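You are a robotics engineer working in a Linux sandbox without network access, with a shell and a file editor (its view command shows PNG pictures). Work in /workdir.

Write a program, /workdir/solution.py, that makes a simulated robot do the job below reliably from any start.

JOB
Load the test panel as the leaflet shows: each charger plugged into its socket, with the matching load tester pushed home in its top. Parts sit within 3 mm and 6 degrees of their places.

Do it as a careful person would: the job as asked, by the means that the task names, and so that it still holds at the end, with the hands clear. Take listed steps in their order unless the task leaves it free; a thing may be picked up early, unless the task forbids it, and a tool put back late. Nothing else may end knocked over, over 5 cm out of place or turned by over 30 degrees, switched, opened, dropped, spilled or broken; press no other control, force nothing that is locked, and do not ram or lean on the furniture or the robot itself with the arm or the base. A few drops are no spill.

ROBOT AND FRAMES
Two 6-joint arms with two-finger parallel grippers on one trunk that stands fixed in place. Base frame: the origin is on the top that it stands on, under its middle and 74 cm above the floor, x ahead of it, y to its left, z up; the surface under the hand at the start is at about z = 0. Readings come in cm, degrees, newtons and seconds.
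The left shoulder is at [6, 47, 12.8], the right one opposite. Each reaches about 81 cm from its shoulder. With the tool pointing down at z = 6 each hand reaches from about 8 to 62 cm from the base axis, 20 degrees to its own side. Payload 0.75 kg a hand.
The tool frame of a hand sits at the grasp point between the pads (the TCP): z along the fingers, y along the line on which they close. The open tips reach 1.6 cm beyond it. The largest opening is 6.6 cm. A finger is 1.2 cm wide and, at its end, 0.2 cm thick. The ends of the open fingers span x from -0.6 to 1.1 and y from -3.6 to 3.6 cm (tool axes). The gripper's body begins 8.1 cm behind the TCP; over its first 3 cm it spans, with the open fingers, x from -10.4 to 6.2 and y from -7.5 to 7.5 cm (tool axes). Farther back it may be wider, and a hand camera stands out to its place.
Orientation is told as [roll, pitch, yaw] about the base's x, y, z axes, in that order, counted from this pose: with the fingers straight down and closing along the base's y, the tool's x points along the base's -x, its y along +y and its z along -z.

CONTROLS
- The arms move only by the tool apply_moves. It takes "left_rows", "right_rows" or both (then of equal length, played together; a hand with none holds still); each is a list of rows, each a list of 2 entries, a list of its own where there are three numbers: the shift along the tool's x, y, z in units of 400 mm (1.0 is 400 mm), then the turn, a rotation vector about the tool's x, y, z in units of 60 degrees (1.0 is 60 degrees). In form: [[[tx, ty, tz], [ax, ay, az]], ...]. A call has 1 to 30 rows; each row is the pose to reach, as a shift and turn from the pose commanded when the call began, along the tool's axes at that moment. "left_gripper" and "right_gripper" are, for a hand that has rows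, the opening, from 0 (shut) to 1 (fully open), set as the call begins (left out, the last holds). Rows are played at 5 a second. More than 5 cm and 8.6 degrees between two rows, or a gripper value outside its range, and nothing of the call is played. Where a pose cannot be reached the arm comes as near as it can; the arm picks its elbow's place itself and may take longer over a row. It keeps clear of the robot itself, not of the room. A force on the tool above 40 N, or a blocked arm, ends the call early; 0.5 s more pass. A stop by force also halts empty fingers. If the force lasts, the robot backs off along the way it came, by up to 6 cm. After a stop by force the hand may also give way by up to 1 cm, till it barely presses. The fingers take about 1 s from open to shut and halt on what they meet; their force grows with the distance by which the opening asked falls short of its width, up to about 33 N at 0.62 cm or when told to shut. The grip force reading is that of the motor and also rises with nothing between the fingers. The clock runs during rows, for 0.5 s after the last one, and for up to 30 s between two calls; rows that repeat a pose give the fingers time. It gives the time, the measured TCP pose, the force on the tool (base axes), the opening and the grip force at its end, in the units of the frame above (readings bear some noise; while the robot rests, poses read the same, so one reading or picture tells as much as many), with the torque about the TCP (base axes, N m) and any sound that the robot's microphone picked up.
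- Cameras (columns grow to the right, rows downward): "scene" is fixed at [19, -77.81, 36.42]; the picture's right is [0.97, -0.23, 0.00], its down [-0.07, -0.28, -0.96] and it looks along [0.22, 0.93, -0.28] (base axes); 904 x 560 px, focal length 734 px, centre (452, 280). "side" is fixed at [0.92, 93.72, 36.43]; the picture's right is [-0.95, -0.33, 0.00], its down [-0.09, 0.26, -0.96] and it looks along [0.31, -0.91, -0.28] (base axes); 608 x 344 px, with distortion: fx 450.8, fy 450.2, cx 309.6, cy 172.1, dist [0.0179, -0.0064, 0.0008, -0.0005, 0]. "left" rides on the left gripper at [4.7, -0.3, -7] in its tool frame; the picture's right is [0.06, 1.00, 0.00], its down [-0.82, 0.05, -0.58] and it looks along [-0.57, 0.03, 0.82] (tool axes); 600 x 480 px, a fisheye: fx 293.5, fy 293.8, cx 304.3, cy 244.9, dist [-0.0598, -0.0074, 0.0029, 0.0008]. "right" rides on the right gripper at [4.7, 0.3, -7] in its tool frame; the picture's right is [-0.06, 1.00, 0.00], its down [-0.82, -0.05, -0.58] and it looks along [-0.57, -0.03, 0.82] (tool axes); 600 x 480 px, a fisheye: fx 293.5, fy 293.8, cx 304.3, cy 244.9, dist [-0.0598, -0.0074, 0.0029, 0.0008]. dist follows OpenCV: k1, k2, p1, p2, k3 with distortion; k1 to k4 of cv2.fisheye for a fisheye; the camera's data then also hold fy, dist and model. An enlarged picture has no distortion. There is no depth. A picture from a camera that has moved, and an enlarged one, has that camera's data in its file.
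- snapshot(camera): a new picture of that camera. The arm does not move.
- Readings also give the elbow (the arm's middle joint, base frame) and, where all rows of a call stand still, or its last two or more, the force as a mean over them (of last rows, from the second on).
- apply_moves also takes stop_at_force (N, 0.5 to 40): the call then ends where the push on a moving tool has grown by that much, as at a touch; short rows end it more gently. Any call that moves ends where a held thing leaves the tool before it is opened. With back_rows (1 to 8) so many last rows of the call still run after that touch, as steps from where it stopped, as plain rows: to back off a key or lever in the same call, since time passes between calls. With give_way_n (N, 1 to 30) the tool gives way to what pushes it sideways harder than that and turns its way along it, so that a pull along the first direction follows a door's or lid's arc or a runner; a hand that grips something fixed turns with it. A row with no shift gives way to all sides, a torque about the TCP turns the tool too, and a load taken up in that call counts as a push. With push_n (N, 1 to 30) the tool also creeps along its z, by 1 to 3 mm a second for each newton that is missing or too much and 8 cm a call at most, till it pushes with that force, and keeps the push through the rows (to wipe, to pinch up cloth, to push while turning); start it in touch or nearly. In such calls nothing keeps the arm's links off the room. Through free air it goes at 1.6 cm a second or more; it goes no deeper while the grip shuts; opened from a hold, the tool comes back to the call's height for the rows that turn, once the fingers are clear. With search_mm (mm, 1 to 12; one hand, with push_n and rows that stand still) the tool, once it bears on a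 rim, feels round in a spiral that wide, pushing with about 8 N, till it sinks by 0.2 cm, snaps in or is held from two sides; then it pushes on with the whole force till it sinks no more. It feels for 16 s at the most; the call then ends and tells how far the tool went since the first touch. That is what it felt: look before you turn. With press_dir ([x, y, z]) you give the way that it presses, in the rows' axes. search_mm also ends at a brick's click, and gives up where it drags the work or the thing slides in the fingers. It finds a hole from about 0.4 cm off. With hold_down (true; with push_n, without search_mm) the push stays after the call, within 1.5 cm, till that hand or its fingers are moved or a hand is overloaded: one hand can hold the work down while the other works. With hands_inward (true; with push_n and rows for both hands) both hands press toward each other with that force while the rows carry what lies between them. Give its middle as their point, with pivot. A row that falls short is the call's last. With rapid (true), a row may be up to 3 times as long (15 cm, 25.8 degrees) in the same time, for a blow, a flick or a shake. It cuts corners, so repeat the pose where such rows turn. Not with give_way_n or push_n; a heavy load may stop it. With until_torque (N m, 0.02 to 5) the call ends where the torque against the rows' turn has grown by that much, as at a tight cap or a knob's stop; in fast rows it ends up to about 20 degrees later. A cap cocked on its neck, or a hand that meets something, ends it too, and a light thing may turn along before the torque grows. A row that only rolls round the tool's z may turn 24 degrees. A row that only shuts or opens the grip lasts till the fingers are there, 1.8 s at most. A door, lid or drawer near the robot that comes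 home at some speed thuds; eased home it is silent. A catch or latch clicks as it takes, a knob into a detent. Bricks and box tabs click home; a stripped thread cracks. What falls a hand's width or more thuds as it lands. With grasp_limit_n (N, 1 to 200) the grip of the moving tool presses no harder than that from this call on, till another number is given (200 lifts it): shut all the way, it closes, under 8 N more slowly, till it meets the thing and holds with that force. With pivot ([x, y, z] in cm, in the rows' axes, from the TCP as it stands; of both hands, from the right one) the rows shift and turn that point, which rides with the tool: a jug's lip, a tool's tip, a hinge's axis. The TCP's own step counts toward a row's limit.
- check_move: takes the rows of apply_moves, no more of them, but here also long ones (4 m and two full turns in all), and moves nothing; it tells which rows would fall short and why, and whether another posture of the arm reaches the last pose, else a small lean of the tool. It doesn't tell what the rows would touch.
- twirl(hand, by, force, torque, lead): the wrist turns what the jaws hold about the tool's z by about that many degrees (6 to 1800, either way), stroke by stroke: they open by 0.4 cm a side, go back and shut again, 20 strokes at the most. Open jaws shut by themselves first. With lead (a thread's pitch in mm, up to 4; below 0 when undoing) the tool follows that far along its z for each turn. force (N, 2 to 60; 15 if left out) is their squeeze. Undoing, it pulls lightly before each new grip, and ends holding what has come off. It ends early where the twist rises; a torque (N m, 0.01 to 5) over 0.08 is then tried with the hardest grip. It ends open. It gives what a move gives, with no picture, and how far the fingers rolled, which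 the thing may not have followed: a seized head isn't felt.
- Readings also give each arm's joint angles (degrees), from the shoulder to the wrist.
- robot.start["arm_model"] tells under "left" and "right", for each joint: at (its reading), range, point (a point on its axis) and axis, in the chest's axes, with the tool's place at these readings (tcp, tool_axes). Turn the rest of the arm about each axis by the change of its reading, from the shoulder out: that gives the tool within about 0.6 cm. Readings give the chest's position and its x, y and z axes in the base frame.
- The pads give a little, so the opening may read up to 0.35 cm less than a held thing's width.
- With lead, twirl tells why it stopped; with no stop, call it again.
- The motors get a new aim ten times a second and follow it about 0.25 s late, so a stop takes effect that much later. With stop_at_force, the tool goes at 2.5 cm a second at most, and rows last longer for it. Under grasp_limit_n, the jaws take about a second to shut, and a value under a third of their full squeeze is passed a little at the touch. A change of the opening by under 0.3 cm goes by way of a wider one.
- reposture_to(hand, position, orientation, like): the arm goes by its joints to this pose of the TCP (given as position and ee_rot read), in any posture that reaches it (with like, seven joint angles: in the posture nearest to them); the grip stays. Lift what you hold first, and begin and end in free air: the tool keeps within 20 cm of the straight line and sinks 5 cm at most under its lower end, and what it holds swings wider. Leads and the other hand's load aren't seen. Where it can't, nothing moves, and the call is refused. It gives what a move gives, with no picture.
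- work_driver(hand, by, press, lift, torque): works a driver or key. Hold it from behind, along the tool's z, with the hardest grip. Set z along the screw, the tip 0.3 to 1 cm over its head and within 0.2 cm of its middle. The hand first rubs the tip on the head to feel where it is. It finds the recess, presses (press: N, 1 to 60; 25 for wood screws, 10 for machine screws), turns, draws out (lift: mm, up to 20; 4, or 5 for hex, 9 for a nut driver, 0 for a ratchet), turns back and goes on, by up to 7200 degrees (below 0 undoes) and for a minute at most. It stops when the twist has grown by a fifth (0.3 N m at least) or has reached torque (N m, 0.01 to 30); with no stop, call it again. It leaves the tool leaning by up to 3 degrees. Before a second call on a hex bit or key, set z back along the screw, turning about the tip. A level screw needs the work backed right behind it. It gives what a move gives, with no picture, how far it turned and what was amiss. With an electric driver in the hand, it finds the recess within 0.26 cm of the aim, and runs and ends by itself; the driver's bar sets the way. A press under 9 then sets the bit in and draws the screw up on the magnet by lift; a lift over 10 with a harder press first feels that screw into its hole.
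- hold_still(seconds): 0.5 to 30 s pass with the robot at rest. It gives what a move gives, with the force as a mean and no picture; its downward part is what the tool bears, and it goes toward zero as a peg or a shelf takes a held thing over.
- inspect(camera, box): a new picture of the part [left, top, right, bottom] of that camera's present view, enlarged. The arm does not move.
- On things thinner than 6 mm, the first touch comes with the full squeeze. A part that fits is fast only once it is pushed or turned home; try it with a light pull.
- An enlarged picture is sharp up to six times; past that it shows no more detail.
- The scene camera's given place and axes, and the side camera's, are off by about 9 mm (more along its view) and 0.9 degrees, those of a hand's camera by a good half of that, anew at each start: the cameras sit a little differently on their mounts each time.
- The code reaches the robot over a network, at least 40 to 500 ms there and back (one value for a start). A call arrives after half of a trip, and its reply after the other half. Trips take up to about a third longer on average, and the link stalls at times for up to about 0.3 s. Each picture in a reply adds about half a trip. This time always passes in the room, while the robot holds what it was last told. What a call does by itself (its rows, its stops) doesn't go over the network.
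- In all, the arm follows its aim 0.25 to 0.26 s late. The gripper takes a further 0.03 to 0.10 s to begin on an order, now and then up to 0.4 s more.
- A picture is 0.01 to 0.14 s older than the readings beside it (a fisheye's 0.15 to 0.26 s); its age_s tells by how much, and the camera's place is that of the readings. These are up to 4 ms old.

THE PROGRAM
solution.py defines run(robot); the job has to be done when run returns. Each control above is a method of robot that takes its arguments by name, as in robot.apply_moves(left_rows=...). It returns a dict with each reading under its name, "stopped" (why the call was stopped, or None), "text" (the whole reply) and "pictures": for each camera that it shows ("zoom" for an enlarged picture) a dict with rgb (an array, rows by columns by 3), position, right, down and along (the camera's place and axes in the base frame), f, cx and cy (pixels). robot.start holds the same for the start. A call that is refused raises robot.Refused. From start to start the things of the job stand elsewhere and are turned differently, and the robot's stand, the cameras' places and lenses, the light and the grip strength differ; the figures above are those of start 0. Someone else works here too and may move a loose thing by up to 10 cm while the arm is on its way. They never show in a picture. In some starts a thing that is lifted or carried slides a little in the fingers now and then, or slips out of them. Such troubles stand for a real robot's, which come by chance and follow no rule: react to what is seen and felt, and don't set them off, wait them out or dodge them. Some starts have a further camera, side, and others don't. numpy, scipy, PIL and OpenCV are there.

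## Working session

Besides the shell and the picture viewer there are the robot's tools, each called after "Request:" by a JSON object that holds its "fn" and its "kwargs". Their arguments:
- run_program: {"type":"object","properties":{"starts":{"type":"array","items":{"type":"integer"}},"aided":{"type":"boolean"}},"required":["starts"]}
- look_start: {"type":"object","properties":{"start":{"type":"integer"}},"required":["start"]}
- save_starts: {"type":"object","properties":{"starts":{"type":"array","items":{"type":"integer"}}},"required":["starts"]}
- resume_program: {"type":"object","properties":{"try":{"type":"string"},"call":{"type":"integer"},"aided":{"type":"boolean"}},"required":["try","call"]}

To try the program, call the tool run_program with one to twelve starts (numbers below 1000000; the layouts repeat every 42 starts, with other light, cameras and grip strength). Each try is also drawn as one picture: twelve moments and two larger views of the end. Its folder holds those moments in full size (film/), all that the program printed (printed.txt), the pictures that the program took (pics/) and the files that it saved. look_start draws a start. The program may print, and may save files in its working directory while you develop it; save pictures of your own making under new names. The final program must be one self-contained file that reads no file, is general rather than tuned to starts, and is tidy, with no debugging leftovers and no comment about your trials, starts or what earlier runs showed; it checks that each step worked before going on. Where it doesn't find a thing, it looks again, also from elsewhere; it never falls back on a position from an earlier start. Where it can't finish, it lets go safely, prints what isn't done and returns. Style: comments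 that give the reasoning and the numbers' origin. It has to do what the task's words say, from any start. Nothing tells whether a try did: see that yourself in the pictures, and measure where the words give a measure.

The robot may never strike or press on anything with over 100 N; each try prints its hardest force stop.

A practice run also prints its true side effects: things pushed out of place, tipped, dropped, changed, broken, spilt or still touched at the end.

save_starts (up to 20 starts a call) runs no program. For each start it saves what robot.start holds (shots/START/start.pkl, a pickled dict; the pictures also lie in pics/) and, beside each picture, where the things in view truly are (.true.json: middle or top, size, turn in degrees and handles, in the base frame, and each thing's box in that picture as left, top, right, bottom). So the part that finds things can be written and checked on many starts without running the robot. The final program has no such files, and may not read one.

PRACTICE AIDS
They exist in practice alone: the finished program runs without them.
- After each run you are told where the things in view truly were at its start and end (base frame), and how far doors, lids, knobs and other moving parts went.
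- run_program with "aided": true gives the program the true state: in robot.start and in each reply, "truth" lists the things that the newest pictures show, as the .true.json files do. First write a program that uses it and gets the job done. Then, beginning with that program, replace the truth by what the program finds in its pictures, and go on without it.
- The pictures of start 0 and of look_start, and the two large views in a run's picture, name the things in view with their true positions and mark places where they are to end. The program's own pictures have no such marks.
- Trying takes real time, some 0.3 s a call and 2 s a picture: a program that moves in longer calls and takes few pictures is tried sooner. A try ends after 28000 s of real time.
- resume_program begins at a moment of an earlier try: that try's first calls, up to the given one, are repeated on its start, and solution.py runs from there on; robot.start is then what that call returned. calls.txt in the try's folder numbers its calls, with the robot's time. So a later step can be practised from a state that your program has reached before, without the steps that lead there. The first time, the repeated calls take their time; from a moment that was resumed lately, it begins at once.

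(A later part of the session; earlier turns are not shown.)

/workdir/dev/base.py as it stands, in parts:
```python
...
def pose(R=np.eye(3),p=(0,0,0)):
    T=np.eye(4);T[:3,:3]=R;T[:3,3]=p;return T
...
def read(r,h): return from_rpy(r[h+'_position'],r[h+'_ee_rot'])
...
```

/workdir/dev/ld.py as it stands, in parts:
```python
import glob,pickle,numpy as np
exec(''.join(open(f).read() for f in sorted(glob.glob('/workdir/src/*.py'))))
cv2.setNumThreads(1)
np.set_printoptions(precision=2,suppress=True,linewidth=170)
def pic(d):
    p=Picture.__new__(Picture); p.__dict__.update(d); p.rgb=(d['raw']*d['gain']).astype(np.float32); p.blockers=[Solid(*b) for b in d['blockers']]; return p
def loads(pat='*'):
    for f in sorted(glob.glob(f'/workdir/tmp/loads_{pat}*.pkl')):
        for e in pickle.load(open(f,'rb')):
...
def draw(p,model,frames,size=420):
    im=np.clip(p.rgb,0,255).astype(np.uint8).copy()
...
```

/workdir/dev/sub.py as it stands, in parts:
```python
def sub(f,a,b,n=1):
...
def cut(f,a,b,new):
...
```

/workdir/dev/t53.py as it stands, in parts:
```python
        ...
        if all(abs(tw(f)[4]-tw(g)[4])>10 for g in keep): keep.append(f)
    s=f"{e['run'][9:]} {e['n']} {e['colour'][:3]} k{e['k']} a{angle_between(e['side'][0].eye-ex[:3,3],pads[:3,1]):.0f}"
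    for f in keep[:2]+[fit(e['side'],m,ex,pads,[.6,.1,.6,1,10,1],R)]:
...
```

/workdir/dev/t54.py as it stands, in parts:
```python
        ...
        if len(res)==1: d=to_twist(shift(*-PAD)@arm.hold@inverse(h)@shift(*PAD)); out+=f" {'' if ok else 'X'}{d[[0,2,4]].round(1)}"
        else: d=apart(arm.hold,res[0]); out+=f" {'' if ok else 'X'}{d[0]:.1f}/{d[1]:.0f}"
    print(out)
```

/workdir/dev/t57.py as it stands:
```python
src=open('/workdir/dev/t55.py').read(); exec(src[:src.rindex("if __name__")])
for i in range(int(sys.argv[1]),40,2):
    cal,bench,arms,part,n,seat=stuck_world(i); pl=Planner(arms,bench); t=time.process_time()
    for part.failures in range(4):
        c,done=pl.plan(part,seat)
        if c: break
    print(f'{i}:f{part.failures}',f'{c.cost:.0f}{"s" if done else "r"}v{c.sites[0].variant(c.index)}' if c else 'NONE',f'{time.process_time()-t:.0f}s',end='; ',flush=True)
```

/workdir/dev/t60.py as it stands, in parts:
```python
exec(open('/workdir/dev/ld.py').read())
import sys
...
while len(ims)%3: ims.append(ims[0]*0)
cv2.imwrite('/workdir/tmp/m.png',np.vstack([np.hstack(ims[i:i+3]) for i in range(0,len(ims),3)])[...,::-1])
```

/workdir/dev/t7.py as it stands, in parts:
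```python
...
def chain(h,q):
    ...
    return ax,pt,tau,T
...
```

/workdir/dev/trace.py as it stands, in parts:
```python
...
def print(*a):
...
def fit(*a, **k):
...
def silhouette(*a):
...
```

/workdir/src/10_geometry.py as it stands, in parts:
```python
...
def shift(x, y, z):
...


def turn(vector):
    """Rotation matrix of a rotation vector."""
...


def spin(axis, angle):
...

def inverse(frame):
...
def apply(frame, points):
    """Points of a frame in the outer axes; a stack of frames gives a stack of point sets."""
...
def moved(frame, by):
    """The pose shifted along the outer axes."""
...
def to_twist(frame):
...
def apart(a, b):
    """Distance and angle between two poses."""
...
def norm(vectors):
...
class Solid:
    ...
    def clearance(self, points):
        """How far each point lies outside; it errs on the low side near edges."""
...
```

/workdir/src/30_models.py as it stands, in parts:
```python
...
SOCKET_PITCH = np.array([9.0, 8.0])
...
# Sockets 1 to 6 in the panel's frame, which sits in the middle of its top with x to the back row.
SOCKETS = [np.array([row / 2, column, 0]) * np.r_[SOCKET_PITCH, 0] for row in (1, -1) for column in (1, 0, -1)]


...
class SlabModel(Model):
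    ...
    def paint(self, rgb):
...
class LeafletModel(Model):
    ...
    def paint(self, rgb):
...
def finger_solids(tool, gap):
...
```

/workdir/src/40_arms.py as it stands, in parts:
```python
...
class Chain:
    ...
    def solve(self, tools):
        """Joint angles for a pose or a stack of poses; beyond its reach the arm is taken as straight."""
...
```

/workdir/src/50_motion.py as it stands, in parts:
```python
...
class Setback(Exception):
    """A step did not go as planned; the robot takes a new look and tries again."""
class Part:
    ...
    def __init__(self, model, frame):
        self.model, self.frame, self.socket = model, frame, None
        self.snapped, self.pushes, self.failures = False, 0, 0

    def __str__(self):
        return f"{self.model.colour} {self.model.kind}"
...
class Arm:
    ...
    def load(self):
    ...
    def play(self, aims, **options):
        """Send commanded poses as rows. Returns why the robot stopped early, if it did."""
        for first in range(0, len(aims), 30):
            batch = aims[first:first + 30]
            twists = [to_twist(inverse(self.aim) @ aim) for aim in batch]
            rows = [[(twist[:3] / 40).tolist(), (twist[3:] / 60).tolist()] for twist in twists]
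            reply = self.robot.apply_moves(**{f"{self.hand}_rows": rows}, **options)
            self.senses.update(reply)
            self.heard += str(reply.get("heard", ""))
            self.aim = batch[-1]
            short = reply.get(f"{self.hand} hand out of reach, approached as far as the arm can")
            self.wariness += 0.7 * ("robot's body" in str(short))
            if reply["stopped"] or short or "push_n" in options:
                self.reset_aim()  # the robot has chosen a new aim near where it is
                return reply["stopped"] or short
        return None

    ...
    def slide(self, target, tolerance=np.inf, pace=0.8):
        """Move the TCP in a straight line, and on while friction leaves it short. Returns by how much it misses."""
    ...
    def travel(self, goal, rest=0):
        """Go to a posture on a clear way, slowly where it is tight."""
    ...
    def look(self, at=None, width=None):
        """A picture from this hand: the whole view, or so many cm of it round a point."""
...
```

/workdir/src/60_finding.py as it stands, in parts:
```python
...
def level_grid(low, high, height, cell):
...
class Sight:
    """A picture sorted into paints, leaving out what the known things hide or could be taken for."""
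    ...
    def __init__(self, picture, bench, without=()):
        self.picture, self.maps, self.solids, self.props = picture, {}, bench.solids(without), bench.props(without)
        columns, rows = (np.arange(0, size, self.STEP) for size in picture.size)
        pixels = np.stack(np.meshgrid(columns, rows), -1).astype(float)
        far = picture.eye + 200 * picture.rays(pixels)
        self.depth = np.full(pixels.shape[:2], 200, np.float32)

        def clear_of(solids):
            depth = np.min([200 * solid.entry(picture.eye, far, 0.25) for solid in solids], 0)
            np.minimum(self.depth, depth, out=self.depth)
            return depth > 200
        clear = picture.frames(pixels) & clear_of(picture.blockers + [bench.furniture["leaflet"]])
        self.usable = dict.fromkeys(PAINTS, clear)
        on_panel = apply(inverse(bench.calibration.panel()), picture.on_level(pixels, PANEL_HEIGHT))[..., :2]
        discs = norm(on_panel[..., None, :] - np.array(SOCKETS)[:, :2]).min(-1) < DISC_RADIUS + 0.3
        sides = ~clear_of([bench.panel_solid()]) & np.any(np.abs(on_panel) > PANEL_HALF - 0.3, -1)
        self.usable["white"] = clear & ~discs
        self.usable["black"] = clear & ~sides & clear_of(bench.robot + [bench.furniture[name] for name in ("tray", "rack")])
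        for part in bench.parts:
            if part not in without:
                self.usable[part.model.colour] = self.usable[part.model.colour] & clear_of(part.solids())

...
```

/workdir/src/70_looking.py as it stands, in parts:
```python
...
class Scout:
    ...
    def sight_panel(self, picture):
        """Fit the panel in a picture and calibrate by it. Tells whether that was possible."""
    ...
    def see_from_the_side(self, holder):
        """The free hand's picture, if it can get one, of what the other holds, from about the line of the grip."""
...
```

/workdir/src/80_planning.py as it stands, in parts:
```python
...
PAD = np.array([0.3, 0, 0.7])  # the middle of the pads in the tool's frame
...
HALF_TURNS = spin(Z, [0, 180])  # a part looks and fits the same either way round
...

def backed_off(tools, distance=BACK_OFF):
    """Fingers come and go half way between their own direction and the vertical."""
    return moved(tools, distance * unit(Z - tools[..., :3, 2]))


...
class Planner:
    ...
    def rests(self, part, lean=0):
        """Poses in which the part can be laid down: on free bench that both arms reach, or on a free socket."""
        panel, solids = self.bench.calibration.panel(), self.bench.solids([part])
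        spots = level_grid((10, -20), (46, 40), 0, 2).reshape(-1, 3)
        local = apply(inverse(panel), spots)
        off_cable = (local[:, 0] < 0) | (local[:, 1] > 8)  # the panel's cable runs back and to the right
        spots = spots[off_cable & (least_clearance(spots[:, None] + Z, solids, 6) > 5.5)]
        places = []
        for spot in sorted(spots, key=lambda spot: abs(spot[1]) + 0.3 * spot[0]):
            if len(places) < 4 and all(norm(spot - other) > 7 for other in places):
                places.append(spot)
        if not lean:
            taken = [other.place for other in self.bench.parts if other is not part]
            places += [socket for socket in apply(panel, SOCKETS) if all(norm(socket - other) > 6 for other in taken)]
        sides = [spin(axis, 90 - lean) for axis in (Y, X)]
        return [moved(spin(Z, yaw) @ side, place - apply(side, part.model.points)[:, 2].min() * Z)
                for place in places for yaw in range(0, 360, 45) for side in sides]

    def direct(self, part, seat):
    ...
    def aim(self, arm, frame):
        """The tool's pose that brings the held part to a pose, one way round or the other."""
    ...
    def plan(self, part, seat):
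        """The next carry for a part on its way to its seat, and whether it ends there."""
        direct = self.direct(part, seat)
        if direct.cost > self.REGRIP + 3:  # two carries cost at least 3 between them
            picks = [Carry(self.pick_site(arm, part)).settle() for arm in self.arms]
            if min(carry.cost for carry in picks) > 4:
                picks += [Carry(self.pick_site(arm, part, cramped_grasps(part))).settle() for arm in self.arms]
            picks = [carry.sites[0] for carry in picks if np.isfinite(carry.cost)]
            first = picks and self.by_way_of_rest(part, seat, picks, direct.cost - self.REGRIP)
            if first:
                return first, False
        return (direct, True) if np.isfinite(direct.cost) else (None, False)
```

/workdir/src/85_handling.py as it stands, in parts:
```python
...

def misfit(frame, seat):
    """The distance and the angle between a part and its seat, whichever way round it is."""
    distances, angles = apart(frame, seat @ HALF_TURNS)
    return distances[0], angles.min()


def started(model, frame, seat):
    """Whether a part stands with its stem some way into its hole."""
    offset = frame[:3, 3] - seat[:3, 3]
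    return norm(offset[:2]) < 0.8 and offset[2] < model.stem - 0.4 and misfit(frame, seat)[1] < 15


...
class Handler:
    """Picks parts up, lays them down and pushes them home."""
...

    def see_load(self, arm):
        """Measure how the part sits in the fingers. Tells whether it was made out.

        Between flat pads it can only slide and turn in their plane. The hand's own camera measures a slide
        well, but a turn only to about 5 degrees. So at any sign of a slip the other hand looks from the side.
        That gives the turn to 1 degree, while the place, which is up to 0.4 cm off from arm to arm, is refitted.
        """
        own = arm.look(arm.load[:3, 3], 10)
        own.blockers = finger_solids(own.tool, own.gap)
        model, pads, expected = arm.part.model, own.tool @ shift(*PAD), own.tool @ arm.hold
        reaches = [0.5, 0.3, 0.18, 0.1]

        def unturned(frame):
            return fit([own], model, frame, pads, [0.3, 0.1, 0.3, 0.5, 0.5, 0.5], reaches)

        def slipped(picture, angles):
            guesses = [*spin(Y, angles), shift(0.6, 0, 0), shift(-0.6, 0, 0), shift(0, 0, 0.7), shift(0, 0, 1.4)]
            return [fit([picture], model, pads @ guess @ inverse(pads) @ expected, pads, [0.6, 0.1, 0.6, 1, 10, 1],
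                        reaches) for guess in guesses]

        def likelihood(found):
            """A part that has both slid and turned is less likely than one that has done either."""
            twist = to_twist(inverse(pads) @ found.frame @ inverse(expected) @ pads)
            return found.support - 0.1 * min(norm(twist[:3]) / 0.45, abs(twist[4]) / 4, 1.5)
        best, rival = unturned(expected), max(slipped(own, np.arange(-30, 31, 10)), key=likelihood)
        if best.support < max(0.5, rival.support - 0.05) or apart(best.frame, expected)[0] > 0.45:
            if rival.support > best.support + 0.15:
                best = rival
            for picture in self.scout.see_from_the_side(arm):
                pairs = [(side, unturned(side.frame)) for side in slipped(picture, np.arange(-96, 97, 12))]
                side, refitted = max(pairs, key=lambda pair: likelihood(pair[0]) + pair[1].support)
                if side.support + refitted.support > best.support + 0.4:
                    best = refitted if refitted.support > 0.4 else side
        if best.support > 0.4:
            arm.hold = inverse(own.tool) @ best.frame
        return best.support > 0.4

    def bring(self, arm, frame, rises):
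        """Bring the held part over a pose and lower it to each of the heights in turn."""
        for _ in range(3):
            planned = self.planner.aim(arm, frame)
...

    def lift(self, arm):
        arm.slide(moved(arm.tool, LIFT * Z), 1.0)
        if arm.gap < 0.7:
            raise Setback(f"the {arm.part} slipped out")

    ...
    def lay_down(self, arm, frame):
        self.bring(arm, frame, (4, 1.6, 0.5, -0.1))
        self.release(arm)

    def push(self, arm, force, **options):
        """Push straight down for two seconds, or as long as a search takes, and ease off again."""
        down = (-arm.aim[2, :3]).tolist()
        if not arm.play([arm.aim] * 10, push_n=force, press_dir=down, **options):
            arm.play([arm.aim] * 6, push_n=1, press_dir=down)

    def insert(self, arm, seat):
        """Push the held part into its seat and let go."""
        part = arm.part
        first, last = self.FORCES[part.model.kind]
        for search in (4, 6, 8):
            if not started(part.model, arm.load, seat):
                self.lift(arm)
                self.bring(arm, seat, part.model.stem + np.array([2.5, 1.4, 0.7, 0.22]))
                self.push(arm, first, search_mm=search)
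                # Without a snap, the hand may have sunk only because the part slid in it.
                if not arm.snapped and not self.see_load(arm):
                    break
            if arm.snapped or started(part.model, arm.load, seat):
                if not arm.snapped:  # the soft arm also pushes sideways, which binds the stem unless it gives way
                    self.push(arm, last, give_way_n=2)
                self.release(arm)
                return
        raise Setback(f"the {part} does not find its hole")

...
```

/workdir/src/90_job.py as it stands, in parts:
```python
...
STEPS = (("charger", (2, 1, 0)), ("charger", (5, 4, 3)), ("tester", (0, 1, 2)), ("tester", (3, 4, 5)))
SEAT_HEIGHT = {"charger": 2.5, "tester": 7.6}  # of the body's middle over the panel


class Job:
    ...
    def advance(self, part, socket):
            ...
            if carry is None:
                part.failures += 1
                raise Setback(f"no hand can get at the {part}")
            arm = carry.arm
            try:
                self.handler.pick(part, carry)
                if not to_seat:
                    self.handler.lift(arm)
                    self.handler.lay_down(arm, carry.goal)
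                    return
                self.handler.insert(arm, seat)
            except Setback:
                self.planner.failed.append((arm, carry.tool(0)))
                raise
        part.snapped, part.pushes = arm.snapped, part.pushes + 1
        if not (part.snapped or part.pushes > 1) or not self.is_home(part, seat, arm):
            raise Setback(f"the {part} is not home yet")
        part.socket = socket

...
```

```bash
cd /workdir; python3 - <<'E'
exec(open('/workdir/dev/sub.py').read())
sub('src/50_motion.py','''            self.wariness += 0.7 * ("robot's body" in str(short))''','''            self.wariness = min(self.wariness + 0.7 * ("robot's body" in str(short)), 4.0)''')
sub('src/50_motion.py','''        self.snapped, self.pushes, self.failures = False, 0, 0
''','''        self.snapped, self.pushes, self.failures = False, 0, 0
        self.rests = []  # the poses in which it has been laid down
''')
sub('src/80_planning.py','''        """Poses in which the part can be laid down: on free bench that both arms reach, or on a free socket."""''',
'''        """Poses in which the part can be laid down, leaving out those in which it has lain before.

        They are on free bench that both arms reach, on a free socket, or for a tester on a charger's free top.
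        Raised places let the hand come nearly level, so that it can stand the part up from there.
        """''')
sub('src/80_planning.py','''            places += [socket for socket in apply(panel, SOCKETS) if all(norm(socket - other) > 6 for other in taken)]
        sides = [spin(axis, 90 - lean) for axis in (Y, X)]
        return [moved(spin(Z, yaw) @ side, place - apply(side, part.model.points)[:, 2].min() * Z)
                for place in places for yaw in range(0, 360, 45) for side in sides]
''','''            tops = apply(panel, SOCKETS + 2 * SEAT_HEIGHT["charger"] * Z * (part.model.kind == "tester"))
            places += [top for top in tops if all(norm(top - other) > 6 or other[2] < top[2] - 1 for other in taken)]
        sides = [spin(axis, 90 - lean) for axis in (Y, X)]
        frames = [moved(spin(Z, yaw) @ side, place - apply(side, part.model.points)[:, 2].min() * Z)
                  for place in places for yaw in range(0, 360, 45) for side in sides]
        return [frame for frame in frames if all(np.greater(misfit(frame, old), (3, 30)).any() for old in part.rests)]
''')
sub('src/80_planning.py','''        direct = self.direct(part, seat)
        if direct.cost > self.REGRIP + 3:  # two carries cost at least 3 between them
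''','''        direct, regrip = self.direct(part, seat), self.REGRIP * (1 + len(part.rests))
        if direct.cost > regrip + 3:  # two carries cost at least 3 between them
''')
sub('src/80_planning.py','direct.cost - self.REGRIP)','direct.cost - regrip)')
sub('src/80_planning.py','''def backed_off(tools''','''def misfit(frame, seat):
    """The distance and the angle between a part and its seat, whichever way round it is."""
    distances, angles = apart(frame, seat @ HALF_TURNS)
    return distances[0], angles.min()


def backed_off(tools''')
sub('src/85_handling.py','''def misfit(frame, seat):
    """The distance and the angle between a part and its seat, whichever way round it is."""
    distances, angles = apart(frame, seat @ HALF_TURNS)
    return distances[0], angles.min()


''','')
sub('src/90_job.py','''SEAT_HEIGHT = {"charger": 2.5, "tester": 7.6}  # of the body's middle over the panel
''','')
sub('src/30_models.py','''SOCKETS = [np.array([row / 2, column, 0]) * np.r_[SOCKET_PITCH, 0] for row in (1, -1) for column in (1, 0, -1)]
''','''SOCKETS = np.array([(row / 2, column, 0) for row in (1, -1) for column in (1, 0, -1)]) * np.r_[SOCKET_PITCH, 0]
SEAT_HEIGHT = {"charger": 2.5, "tester": 7.6}  # of a seated body's middle over the panel
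''')
sub('src/60_finding.py','np.array(SOCKETS)[:, :2]','SOCKETS[:, :2]')
sub('src/90_job.py','''                    self.handler.lay_down(arm, carry.goal)
                    return
''','''                    self.handler.lay_down(arm, carry.goal)
                    part.rests.append(carry.goal)
                    self.setbacks += len(part.rests) > 2  # two rests are enough to turn it any way
                    return
''')
E
sed -n 1,60p dev/t55.py; cat tmp/l1.txt tmp/l2.txt
```

```text
src=open('/workdir/dev/t41.py').read(); exec(src[:src.index("if __name__")])
def stuck_world(i):
    rng=np.random.default_rng(i); s=int(rng.integers(42)); cal,bench,arms=world(s,1); P=cal.panel(); n=int(rng.integers(6))
    rack=[p for p in bench.parts if p.model.kind=='tester']; bench.parts=rack[n+1:]
    for k in range(6):
        for kind,h in (('charger',2.5),('tester',7.6))[:1+(k<n)]: p=Part(LAY[k][kind],P@shift(*SOCKETS[k]+h*Z)); p.socket=k; bench.parts.append(p)
    m=LAY[n]['tester']; others=[s for p in bench.parts for s in p.solids()]
    while 1:
        edge=rng.random()<.15; T=P@shift(rng.uniform(-8.8,8.8),rng.uniform(-12.3,12.3),1.1 if edge else .65)@spin(Z,rng.uniform(0,360))@spin(X if edge else Y,90)
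        if least_clearance(apply(T,np.concatenate([m.points,m.skin]))[None],others,1)[0]>0.02: break
    part=Part(m,T); bench.parts.append(part); return cal,bench,arms,part,n,P@shift(*SOCKETS[n]+7.6*Z)
def best_room(pl,arms,part,g):
    best=-9
    for a in arms:
        s=pl.pick_site(a,part,g); ok=np.isfinite(s.costs)
        for o in np.unique(s.grasps.openings):
            v,c=np.nonzero(ok&(s.grasps.openings==o))
            if len(v): T=s.tools[v,c]; best=max(best,a.room(a.chain.solve(np.concatenate([T,backed_off(T)])),s.solids,o,limit=2.2).reshape(2,-1).min(0).max())
    return best
if __name__=='__main__':
  for i in range(int(sys.argv[1]),40,2):
    cal,bench,arms,part,n,seat=stuck_world(i); pl=Planner(arms,bench); L=inverse(cal.panel())@part.frame
    print(f'{i}:n{n}({L[0,3]:.0f},{L[1,3]:.0f})a{heading(L[:3,2])%180:.0f} {best_room(pl,arms,part,cramped_grasps(part)):.2f}',end='; ',flush=True)
```

```bash
cd /workdir; python3 - <<'E'
exec(open('/workdir/dev/sub.py').read())
cut('src/85_handling.py','''    def see_load(self, arm):''','''    def lift(self, arm):''','''    def see_load(self, arm):
        """Measure how the part sits in the fingers. Tells whether it was made out.

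        Between flat pads it can only slide and turn in their plane. The hand's own camera measures a slide
        well, but a turn only to about 5 degrees. So at any sign of a slip the other hand looks from the side.
        That gives the turn to 1 degree, while the place, which is up to 0.4 cm off from arm to arm, is refitted.
        """
        own = arm.look(arm.load[:3, 3], 10)
        own.blockers = finger_solids(own.tool, own.gap)
        model, pads, expected = arm.part.model, own.tool @ shift(*PAD), own.tool @ arm.hold
        reaches = [0.5, 0.3, 0.18, 0.1]

        def unturned(frame):
            return fit([own], model, frame, pads, [0.3, 0.1, 0.3, 0.5, 0.5, 0.5], reaches)

        def slipped(picture, slips):
            return [fit([picture], model, pads @ slip @ inverse(pads) @ expected, pads, [0.6, 0.1, 0.6, 1, 10, 1],
                        reaches) for slip in slips]

        def likelihood(found):
            """A part that has both slid and turned is less likely than one that has done either."""
            twist = to_twist(inverse(pads) @ found.frame @ inverse(expected) @ pads)
            return found.support - 0.1 * min(norm(twist[:3]) / 0.45, abs(twist[4]) / 4, 1.5)
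        best, rival = unturned(expected), max(slipped(own, SMALL_SLIPS), key=likelihood)
        if best.support < max(0.5, rival.support - 0.05) or apart(best.frame, expected)[0] > 0.45:
            sides = self.scout.see_from_the_side(arm)
            sights = [Sight(picture, self.bench, without=[arm.part]) for picture in [own] + sides]
            slips = [*SMALL_SLIPS, *large_slips(sights, model, pads, expected)]
            rival = max(slipped(own, slips), key=likelihood)
            if rival.support > best.support + 0.15:
                best = rival
            for picture in sides:
                pairs = [(side, unturned(side.frame)) for side in slipped(picture, slips)]
                side, refitted = max(pairs, key=lambda pair: likelihood(pair[0]) + pair[1].support)
                if side.support + refitted.support > best.support + 0.4:
                    best = refitted if refitted.support > 0.4 else side
        if best.support > 0.4:
            arm.hold = inverse(own.tool) @ best.frame
        return best.support > 0.4

    def bring(self, arm, frame, rises):
        """Bring the held part over a pose and lower it to each of the heights in turn.

        Tells whether it did; a part that cannot be made out stays at the first height.
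        """
        for _ in range(3):
            planned = self.planner.aim(arm, frame)
            arm.travel(arm.chain.solve(moved(planned, rises[0] * Z)), rest=3)
            if not self.see_load(arm):
                return False
            self.scout.sight_panel(arm.look())
            tool = self.planner.aim(arm, frame)
            distance, angle = apart(tool, planned)
            if distance < 1 and angle < 8:
                for rise in rises[1:-1]:
                    arm.slide(moved(tool, rise * Z), 0.3)
                arm.slide(moved(tool, rises[-1] * Z))  # this one may end in touch
                return True
        raise Setback(f"the {arm.part} keeps sliding in the fingers")

''')
sub('src/85_handling.py','''        self.bring(arm, frame, (4, 1.6, 0.5, -0.1))
''','''        if not self.bring(arm, frame, (4, 1.6, 0.5, -0.1)):
            self.push(arm, 3, 20)  # it feels for the ground instead
''')
sub('src/85_handling.py','''    def push(self, arm, force, **options):
        """Push straight down for two seconds, or as long as a search takes, and ease off again."""
        down = (-arm.aim[2, :3]).tolist()
        if not arm.play([arm.aim] * 10, push_n''','''    def push(self, arm, force, rows=10, **options):
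        """Push straight down for so many rows, or as long as a search takes, and ease off again."""
        down = (-arm.aim[2, :3]).tolist()
        if not arm.play([arm.aim] * rows, push_n''')
sub('src/85_handling.py','''                self.bring(arm, seat, part.model.stem + np.array([2.5, 1.4, 0.7, 0.22]))
''','''                if not self.bring(arm, seat, part.model.stem + np.array([2.5, 1.4, 0.7, 0.22])):
                    break
''')
sub('src/85_handling.py','''def started(model''','''SMALL_SLIPS = [*spin(Y, np.arange(-30, 31, 10)), shift(0.6, 0, 0), shift(-0.6, 0, 0), shift(0, 0, 0.7), shift(0, 0, 1.4)]


def large_slips(sights, model, pads, expected):
    """For each turn between the pads, the slide with which a part that is still held best fills its paint."""
    slides = level_grid((-3.6, -3.6), (3.7, 3.7), 0, 0.4).reshape(-1, 3)[:, [0, 2, 1]]
    slips = pose(place=slides) @ spin(Y, np.arange(-108, 109, 12))[:, None]
    frames = pads @ slips @ inverse(pads) @ expected
    held = model.body.clearance((inverse(frames) @ pads)[..., :3, 3]) < 0.8
    painted, whole = silhouette(sights, model, frames, expected[:3, 3])
    return slips[np.arange(len(slips)), np.argmax(np.where(held, painted - 0.4 * whole, -np.inf), 1)]


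def started(model''')
E
cat dev/sub.py; cat tmp/l1.txt tmp/l2.txt; grep -n "def push\|Handler, 'push'\|'bring'" dev/trace.py
```

```text
def sub(f,a,b,n=1):
    f='/workdir/'+f; s=open(f).read(); assert s.count(a)>=1,(f,a); assert n!=1 or s.count(a)==1,(f,a,s.count(a)); open(f,'w').write(s.replace(a,b))
def cut(f,a,b,new):
    f='/workdir/'+f; s=open(f).read(); assert s.count(a)==1,(f,a,s.count(a)); i=s.index(a); j=s.index(b,i) if b else len(s); open(f,'w').write(s[:i]+new+s[j:])
52:@_wrap(Handler, 'push')
```

```bash
cd /workdir; sed -i 's/\[\.\.\., :3, 3\]) < 0\.8$/[..., :3, 3]) < 1.0  # the tips reach that far past the pads/' src/85_handling.py; grep -n "tips reach that" src/85_handling.py; sed -n 45,62p dev/trace.py; cat > dev/t61.py <<'E'
exec(open('/workdir/dev/ld.py').read())
from types import SimpleNamespace as N
import sys,time
def _init(self,picture,bench,without=()):
    self.picture,self.maps,self.depth,self.usable=picture,{},picture.depth,picture.usable
Sight.__init__=_init
ims=[]
for e in list(loads(sys.argv[1])):
    if not e['side']: continue
    own=e['own']; out=f"{e['run'][9:]} {e['n']} {e['colour'][:3]} k{e['k']}"; res=[]; t=time.process_time()
    for p,sd in ((pose(),1),(pose(),0),(spin(Y,15)@shift(1.3,0,-1.5),1),(spin(Y,-30)@shift(-1.3,0,-1.5),1),(shift(.4,0,-2.2),0))[:int(sys.argv[2])]:
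        h=e['hold'] if not res else res[0] if sd or len(res)>1 else e['hold']
        if e['run']=='034_start182' and e['n']>330 and e['n']<360 and len(res)<2: h=e['first']
        arm=N(look=lambda *a:own,load=own.tool@h,hold=shift(*PAD)@p@shift(*-PAD)@h,part=N(model=e['model']))
        H=Handler(N(see_from_the_side=lambda a:e['side'] if sd else [],bench=None),None); ok=H.see_load(arm); res.append(arm.hold)
        if len(res)==1: d=to_twist(shift(*-PAD)@arm.hold@inverse(h)@shift(*PAD)); out+=f" {'' if ok else 'X'}{d[[0,2,4]].round(1)} {time.process_time()-t:.0f}s"
        else: d=apart(arm.hold,res[0]); out+=f" {'' if ok else 'X'}{d[0]:.1f}/{d[1]:.0f}"
    print(out,flush=True)
    a=draw(own,e['model'],[own.tool@e['hold'],own.tool@res[0]],300); cv2.putText(a,str(e['n']),(5,20),0,0.7,(255,255,0),2)
    ims.append(np.hstack([a,draw(e['side'][0],e['model'],[own.tool@e['hold'],own.tool@res[0]],300)]))
while len(ims)%3: ims.append(ims[0]*0)
cv2.imwrite('/workdir/tmp/m.png',np.vstack([np.hstack(ims[i:i+3]) for i in range(0,len(ims),3)])[...,::-1])
E
sleep 240; cat tmp/l1.txt tmp/l2.txt; ls -la tmp/loads_034* 
```

```text
13:    held = model.body.clearance((inverse(frames) @ pads)[..., :3, 3]) < 1.0  # the tips reach that far past the pads
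@_wrap(Handler, 'pick')
def _(old, s, p, c):
    old(s, p, c); print(' picked gap', c.arm.gap, 'off', c.arm.hold[:3, 3] - inverse(c.grasp)[:3, 3])
@_wrap(Handler, 'see_load')
def _(old, s, a):
    h = a.hold; _fits.clear(); n = _S['robot'].n; r = old(s, a); f = min(_fits, key=lambda f: sum(apart(f.frame, a.load))); d = to_twist(shift(*-PAD) @ a.hold @ inverse(h) @ shift(*PAD))
    print(' load', f'sup {_S['first']:.2f}/{f.support:.2f} n {f.count}', d[:3], d[3:].round(1), '' if _S['robot'].n == n + 1 else f'SIDE from {n}', _true(a.part, a.load)); return r
@_wrap(Handler, 'push')
def _(old, s, a, force, **o):
    seat = _S['job'].seat_in_work
    def off(): T = a.load if a.part else a.tool @ shift(*FINGERTIP + 2.5 * Z) @ pose(HAND_DOWN); G = min(seat @ HALF_TURNS, key=lambda g: apart(g, T)[1]); return np.r_[T[:3, 3] - G[:3, 3]], Rotation.from_matrix(T[:3, :3] @ G[:3, :3].T).as_rotvec(degrees=True).round(1)
    b = off(); t = a.senses['time_s']; old(s, a, force, **o); r = a.snapped
    print(' PUSH', force, o.get('search_mm', 'plain' if a.part else 'thumb'), 'SNAP' if r else 'no', 'from', *b, 'to', *off(), f"{a.senses['time_s'] - t:.0f}s"); return r
@_wrap(Arm, 'slide')
def _(old, a, target, tolerance=np.inf, **o):
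    n = _S['robot'].n; r = old(a, target, tolerance, **o); k = _S['robot'].n - n
    if r > 0.45 and tolerance < 1 or k > 2: print(f'  slide miss {r:.2f} after {k}', a.tool[:3, 3] - target[:3, 3], a.reading('force'))
    return r
-rw-r--r-- 1 agent agent 38002996 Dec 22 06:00 tmp/loads_034_start182.pkl
```

```bash
cd /workdir; sed -i 's/^def _(old, s, a, force, \*\*o):/def _(old, s, a, force, rows=10, **o):/; s/old(s, a, force, \*\*o); r = a.snapped/old(s, a, force, rows, **o); r = a.snapped/' dev/trace.py; sleep 100; cat tmp/l1.txt tmp/l2.txt; ls -la tmp/loads_03* ; ps aux | grep loads.py | head
```

```text
029_start143 19
032_start149 20
032_start159 20
-rw-r--r-- 1 agent agent 35950352 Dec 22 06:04 tmp/loads_032_start128.pkl
-rw-r--r-- 1 agent agent 29953879 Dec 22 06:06 tmp/loads_032_start149.pkl
-rw-r--r-- 1 agent agent 27558300 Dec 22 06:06 tmp/loads_032_start157.pkl
-rw-r--r-- 1 agent agent 32359418 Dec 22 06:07 tmp/loads_032_start159.pkl
-rw-r--r-- 1 agent agent 38002996 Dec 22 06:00 tmp/loads_034_start182.pkl
agent    14423  0.0  0.0   4324  2656 ?        S    06:09   0:00 grep loads.py
```

```bash
cd /workdir; python3 dev/t57.py 0 ; echo; cat tmp/l1.txt
```

```text
0:f0 5rv0 8s; 2:f0 9rv5 8s; 4:f0 6rv0 2s; 6:f0 5rv0 5s; 8:f0 9rv10 7s; 10:f3 14rv3 20s; 12:f0 5rv0 4s; 14:f0 4rv0 3s; 16:f0 4rv0 4s; 18:f0 8sv0 1s; 20:f0 4sv0 0s; 22:f0 10sv0 3s; 24:f1 11rv4 7s; 26:f1 10rv5 11s; 28:f1 8rv0 10s; 30:f1 9rv11 11s; 32:f0 6sv2 0s; 34:f1 8rv0 12s; 36:f1 8rv0 8s; 38:f0 4rv0 4s; 
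032_start128 22
032_start157 19
034_start182 25
```

```bash
cd /workdir; python3 dev/t57.py 1 & python3 dev/t61.py 034 5; wait
```

```text
1:f0 4rv0 3s; 3:f0 10rv6 6s; 182 182 whi k0 [ 1.4  0.8 10. ] 3s 0.0/1 0.0/0 0.0/0 0.0/1
5:f0 7rv0 6s; 182 192 whi k1 [ 1.3 -0.2 63.1] 3s 0.0/0 0.0/0 0.0/0 0.0/0
7:f0 7rv1 7s; 9:f0 5rv0 4s; 182 266 bla k0 X[0. 0. 0.] 3s X0.0/0 2.5/40 2.6/55 X2.2/0
11:f0 6rv0 6s; 13:f0 6sv1 0s; 182 317 bla k0 [1.7 0.3 5.3] 3s 1.7/92 0.1/2 0.7/20 0.1/1
15:f0 7rv0 6s; 182 327 bla k1 [ 1.  -0.8 64.8] 3s 0.0/1 0.0/1 0.0/1 0.0/1
17:f2 12rv6 18s; 182 334 bla k2 [ 1.  -0.8 65.1] 3s 0.0/2 0.0/0 0.0/0 0.0/2
19:f0 6rv0 5s; 182 341 bla k3 [ 1.1 -0.8 61. ] 3s 0.0/0 0.0/0 0.0/0 0.0/0
21:f0 6rv0 10s; 182 352 bla k4 [  0.4  -1.2 -25.8] 3s 0.0/0 1.7/97 1.7/98 1.7/99
23:f1 10rv10 11s; 25:f0 7sv2 2s; 182 359 bla k5 [ 0.9 -1.  71.1] 3s 0.0/2 0.0/1 0.0/1 0.0/1
27:f0 8sv3 4s; 29:f0 10rv11 5s; 31:f0 5sv0 0s; 182 407 bla k0 [-0.3 -0.1  0.6] 3s 0.1/1 0.0/0 0.0/0 0.1/2
33:f0 7rv0 7s; 35:f0 4rv0 4s; 37:f0 12sv4 5s; 39:f0 7rv0 10s; 
```

View /workdir/tmp/m.png

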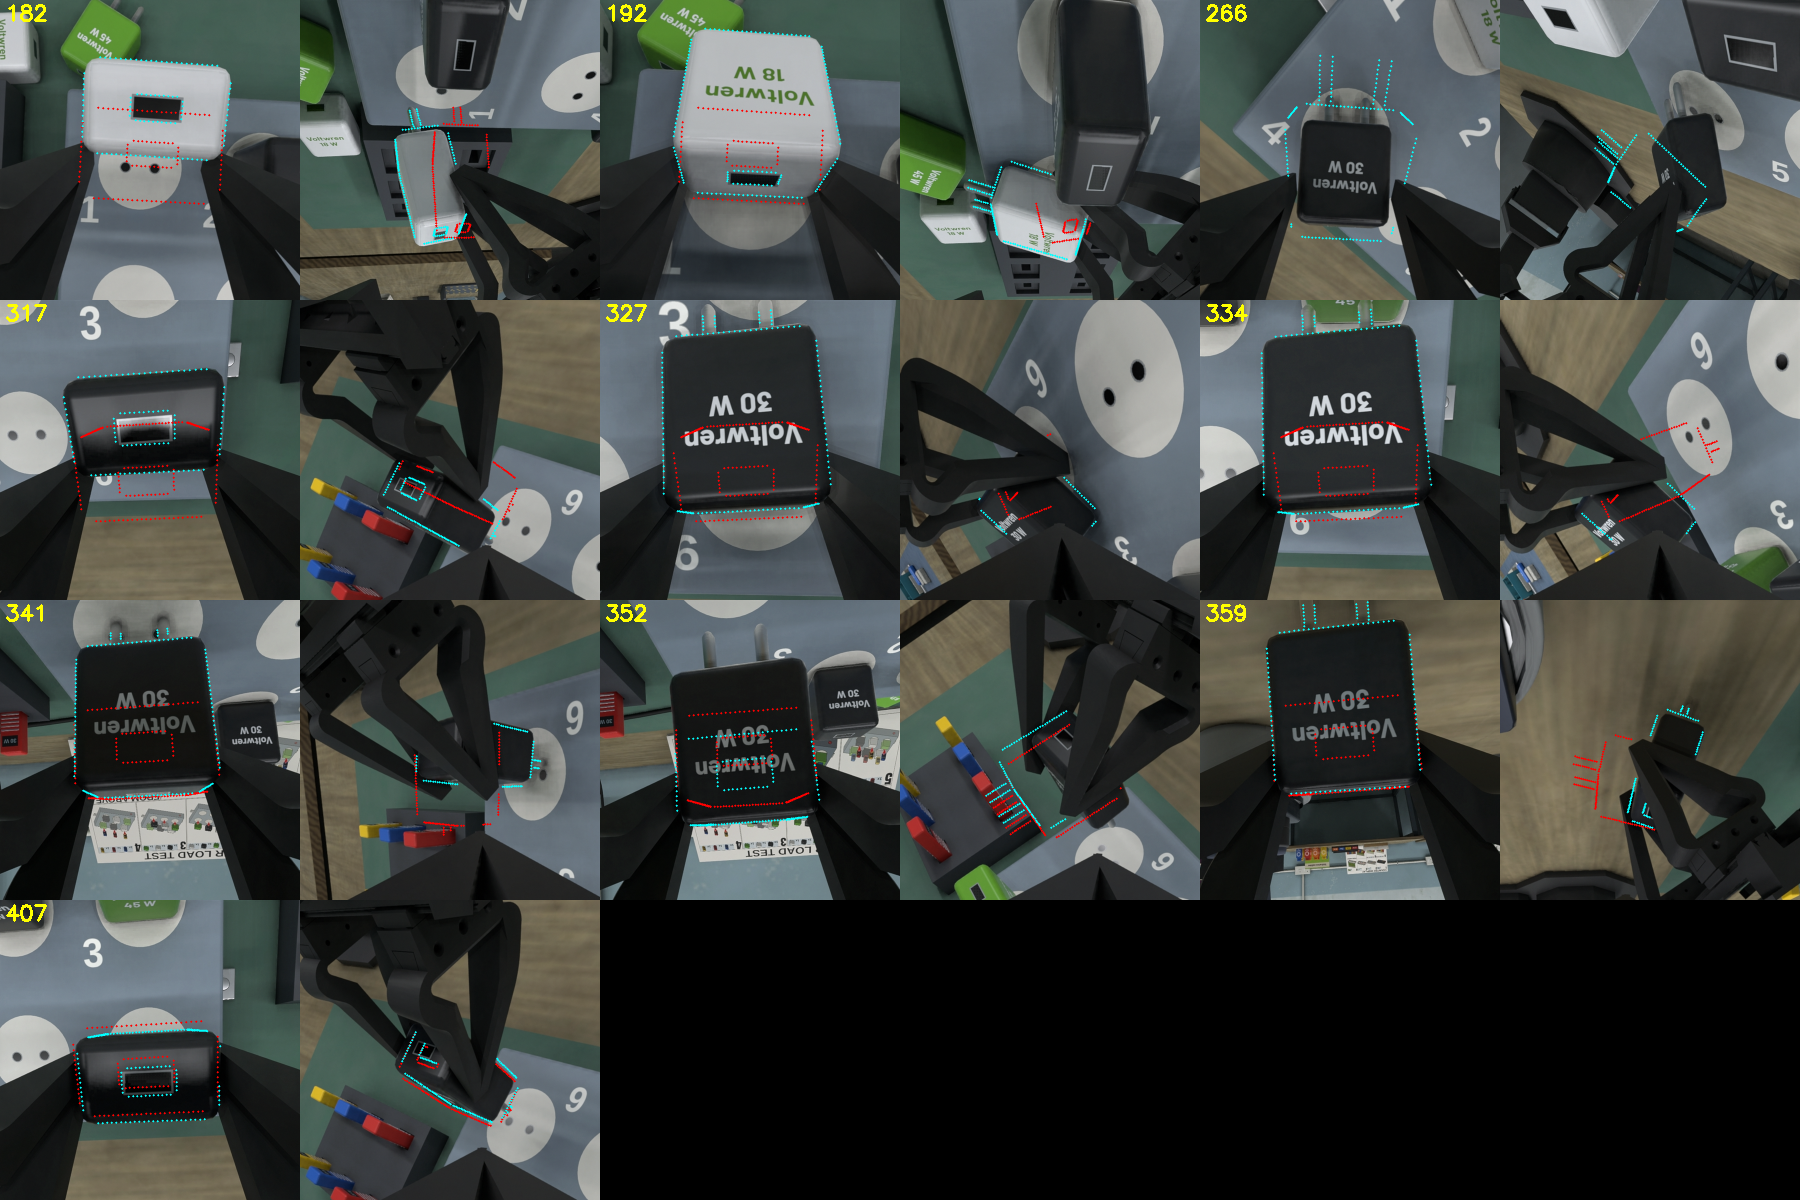

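```bash
cd /workdir; cat > dev/t62.py <<'E'
src=open('/workdir/dev/t61.py').read(); exec(src[:src.index('ims=[]')])
e=[e for e in loads('034') if e['n']==266][0]; own,side=e['own'],e['side'][0]; model=e['model']; pads=own.tool@shift(*PAD); ex=own.tool@e['hold']
print(inverse(pads)@ex, own.tool)
slides = level_grid((-5, -5), (5, 5), 0, 0.4).reshape(-1, 3)[:, [0, 2, 1]]
slips = pose(place=slides) @ spin(Y, np.arange(-108, 109, 12))[:, None]
frames = pads @ slips @ inverse(pads) @ ex; res=[]
for p in (own,side):
    a,b=silhouette([Sight(p,None)],model,frames,ex[:3,3]); G=frames[np.arange(len(frames)),np.argmax(a-.4*b,1)]
    F=sorted([fit([p],model,g,pads,[.6,.1,.6,1,10,1],[.5,.3,.18,.1]) for g in G],key=lambda f:-f.support)
    for f in F[:3]: print(round(f.support,2),to_twist(inverse(pads)@f.frame@inverse(ex)@pads),model.body.clearance((inverse(f.frame)@pads)[None,:3,3]))
    res.append(F[0].frame)
cv2.imwrite('/workdir/tmp/m.png',np.hstack([draw(p,model,res,600) for p in (own,side)])[...,::-1])
E
python3 dev/t62.py
```

```text
[[-0.   -0.   -1.    0.58]
 [ 0.    1.    0.    0.  ]
 [ 1.    0.   -0.    0.72]
 [ 0.    0.    0.    1.  ]] [[ 0.71  0.71  0.   27.61]
 [ 0.71 -0.71 -0.    8.5 ]
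 [ 0.    0.   -1.   11.76]
 [ 0.    0.    0.    1.  ]]
0.3 [ 2.93 -0.02 -2.42 -0.08 84.92 -0.05] [2.16]
0.26 [  3.45  -0.16  -2.12  -0.55 103.1   -1.35] [3.17]
0.26 [  3.85   0.04  -3.9    0.16 -12.96   0.11] [2.71]
0.29 [-4.93  0.01 -1.78 -0.03 13.49 -0.06] [1.5]
0.29 [-4.89  0.01 -1.79  0.1  13.69  0.02] [1.47]
0.28 [ -4.73   0.01  -1.62   0.09 103.94   0.01] [2.22]
```

View /workdir/tmp/m.png

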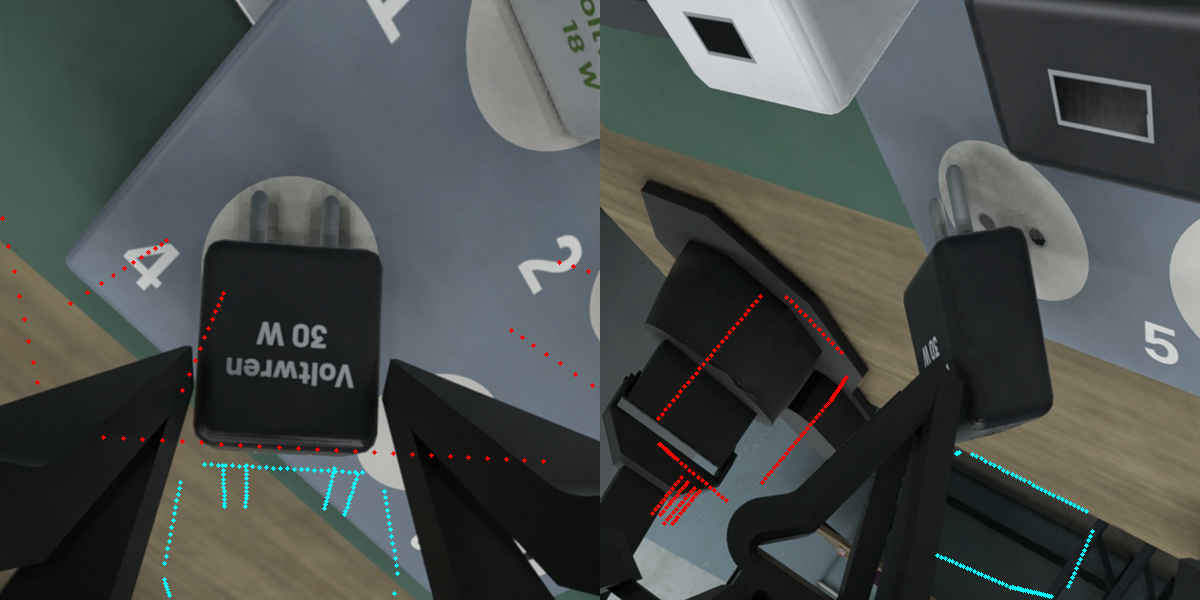

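```bash
cd /workdir; cat >> dev/t62.py <<'E'
S=Sight(own,None)
for z in np.arange(1.5,5,.5):
    F=[fit([own],model,pads@shift(x,0,z)@spin(Y,a)@inverse(pads)@ex,pads,[.6,.1,.6,1,10,1],[.5,.3,.18,.1]) for x in (-1,-.5,0,.5,1) for a in (-15,0,15)]
    f=max(F,key=lambda f:f.support); print(z,round(f.support,2),to_twist(inverse(pads)@f.frame@inverse(ex)@pads),silhouette([S],model,f.frame,ex[:3,3]),model.body.clearance((inverse(f.frame)@pads)[None,:3,3]))
print(silhouette([S],model,res[0],ex[:3,3]))
m=S.maps['black'].astype(np.float32)
cv2.imwrite('/workdir/tmp/m.png',np.hstack([cv2.resize(m[...,i]*255,(400,400)) for i in (0,1)]))
E
python3 dev/t62.py | tail -8
```

```text
1.5 0.61 [ -0.58   0.03   2.07  -0.21 -37.77  -0.06] [14.64 15.33] [1.31]
2.0 0.61 [ -0.6    0.03   2.09  -0.31 -37.01   0.03] [14.61 15.26] [1.35]
2.5 0.62 [ -0.61   0.04   2.1   -0.33 -36.69  -0.06] [14.59 15.22] [1.37]
3.0 0.57 [ -0.62   0.03   2.12  -0.21 -36.08  -0.05] [14.6  15.23] [1.4]
3.5 0.59 [ -0.78   0.01   2.37  -0.23 -27.4    0.26] [14.54 15.08] [1.78]
4.0 0.59 [ -0.62   0.03   2.13  -0.25 -35.82  -0.04] [14.59 15.22] [1.42]
4.5 0.64 [ -0.69   0.02   2.23  -0.27 -32.6    0.11] [14.6  15.18] [1.57]
[52.51 82.34][ WARN:0@5.664] global loadsave.cpp:1063 imwrite_ Unsupported depth image for selected encoder is fallbacked to CV_8U.
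```

View /workdir/tmp/m.png

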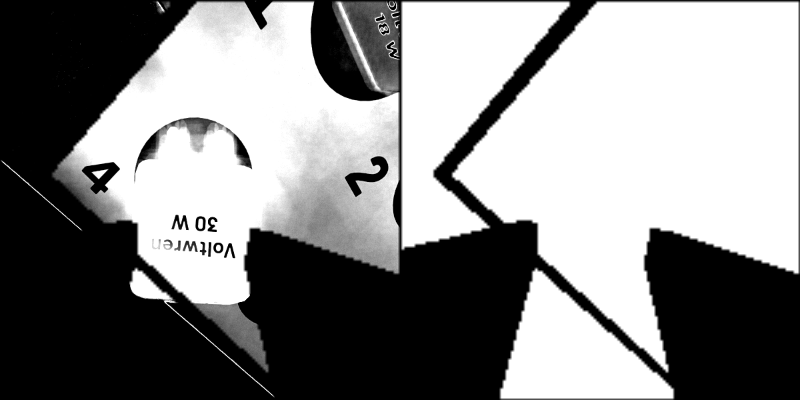

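```bash
cd /workdir; python3 - <<'E'
exec(open('/workdir/dev/sub.py').read())
cut('src/85_handling.py','SMALL_SLIPS = ','def started(model','''# How a part may have slid and turned between the pads.
SMALL_SLIPS = np.array([*spin(Y, np.arange(-30, 31, 10)), *pose(place=[0.6 * X, -0.6 * X, 0.7 * Z, 1.4 * Z])])
ALL_SLIPS = np.array([shift(x, 0, z) @ spin(Y, angle) for x, z in itertools.product(np.arange(-3.2, 3.3, 0.8), repeat=2)
                      for angle in range(-100, 101, 20)])


''')
cut('src/85_handling.py','''        def slipped(picture, slips):''','''        if best.support > 0.4:''','''        def slipped(picture, frames, rounds=reaches):
            return [fit([picture], model, frame, pads, [0.6, 0.1, 0.6, 1, 10, 1], rounds) for frame in frames]

        def likelihood(found):
            """A part that has both slid and turned is less likely than one that has done either."""
            twist = to_twist(inverse(pads) @ found.frame @ inverse(expected) @ pads)
            return found.support - 0.1 * min(norm(twist[:3]) / 0.45, abs(twist[4]) / 4, 1.5)
        near, far = (pads @ slips @ inverse(pads) @ expected for slips in (SMALL_SLIPS, ALL_SLIPS))
        best, rival = unturned(expected), max(slipped(own, near), key=likelihood)
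        if best.support < max(0.5, rival.support - 0.05) or apart(best.frame, expected)[0] > 0.45:
            far = far[model.body.clearance((inverse(far) @ pads)[:, :3, 3]) < 1.8]  # the tips must still reach it
            rough = sorted(slipped(own, far, [0.6]), key=lambda found: -found.support)
            guesses = [*near, *(found.frame for found in rough[:25])]
            rival = max(slipped(own, guesses), key=likelihood)
            if rival.support > best.support + 0.15:
                best = rival
            for picture in self.scout.see_from_the_side(arm):
                pairs = [(side, unturned(side.frame)) for side in slipped(picture, guesses + [rival.frame])]
                side, refitted = max(pairs, key=lambda pair: likelihood(pair[0]) + pair[1].support)
                if side.support + refitted.support > best.support + 0.4:
                    best = refitted if refitted.support > 0.4 else side
''')
E
cp dev/t61.py dev/t63.py; sed -i 's/tmp\/m.png/tmp\/m2.png/' dev/t63.py; python3 dev/t63.py 032 3 > tmp/o2.txt & python3 dev/t61.py 034 5; wait; cat tmp/o2.txt
```

```text
182 182 whi k0 [ 1.4  0.8 10. ] 7s 0.1/2 0.0/0 0.0/0 0.0/1
182 192 whi k1 [ 1.3 -0.3 63.1] 8s 0.0/0 0.0/0 0.0/0 0.0/0
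182 266 bla k0 [ -0.5   2.  -40. ] 7s 6.5/134 0.0/0 0.0/0 1.8/0
182 317 bla k0 [-2.2 -4.8 21.6] 7s 0.0/0 0.0/0 4.6/50 0.0/1
182 327 bla k1 [ 1.  -0.8 65.1] 7s 5.1/142 0.0/0 0.0/1 0.0/2
182 334 bla k2 [ 1.1 -0.9 63.9] 8s 0.0/0 0.0/0 0.0/0 0.0/1
182 341 bla k3 [ 1.1 -0.8 61. ] 8s 4.9/37 0.0/0 0.0/0 0.0/0
182 352 bla k4 [ 0.8 -1.  71.3] 8s 0.0/2 0.0/1 0.0/0 0.0/1
182 359 bla k5 [ 0.9 -1.  71. ] 7s 0.0/1 0.0/0 0.0/0 0.0/0
182 407 bla k0 [-0.3 -0.   0.9] 7s 0.1/1 0.0/0 0.0/0 0.1/2
128 69 gre k0 [ 0.   0.  -2.7] 7s 0.0/3 0.0/0
128 141 bla k0 [-0.1 -0.2 -1.8] 7s 0.2/1 0.0/0
128 151 bla k1 [-0.   0.  -2.3] 7s 0.2/3 0.0/1
128 183 whi k1 [ 0.  -0.1 -2. ] 6s 0.1/2 0.0/0
128 223 bla k0 [-0.1 -0.1 -1.5] 7s 0.0/3 0.0/4
128 299 gre k0 [-0.  -0.2 -1. ] 7s 0.0/2 4.7/43
128 339 yel k1 [  0.1  -0.5 -12.5] 6s 0.1/0 0.0/0
128 448 yel k1 [  0.1  -0.2 -15.7] 6s 0.0/1 0.0/0
149 167 whi k0 [-0.  -0.1 -0.5] 8s 0.0/1 0.1/2
149 175 whi k1 [ 0.2  0.  90. ] 8s 0.1/4 0.0/2
149 272 whi k0 [ 0.3  0.3 -1.6] 8s 5.0/40 0.0/0
149 300 gre k0 [ 0.  -0.1 -1. ] 8s 0.0/2 0.1/4
149 328 gre k0 [ 0.  -0.1  1.7] 8s 0.1/2 0.0/1
157 139 bla k0 [-0.  -0.3 -1.8] 7s 0.1/1 0.0/0
157 226 bla k0 [-0.   0.   4.5] 7s 0.0/0 0.0/0
157 253 bla k0 [-0.  -0.2 -2.2] 7s 0.1/2 0.0/0
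157 263 bla k1 [-0.   0.  -1.2] 7s 0.1/1 0.0/0
159 98 gre k1 [ 0.2 -0.1 -1.3] 8s 0.0/1 0.0/0
159 156 whi k1 [ 0.1 -0.1 -5.4] 8s 0.0/1 0.0/0
159 223 bla k0 [-0.1 -0.1 -1.4] 8s 0.2/2 5.4/18
159 234 bla k1 [ 0.  -0.1 -2.8] 8s 0.2/3 0.0/0
159 258 whi k0 [ 0.  -0.1 -1.1] 8s 0.0/1 0.0/0
159 290 whi k1 [ 0.  -0.1 -2.2] 8s 0.0/1 4.4/23
159 318 gre k0 [-0.2 -0.1 -1. ] 8s 0.0/6 0.0/2
```

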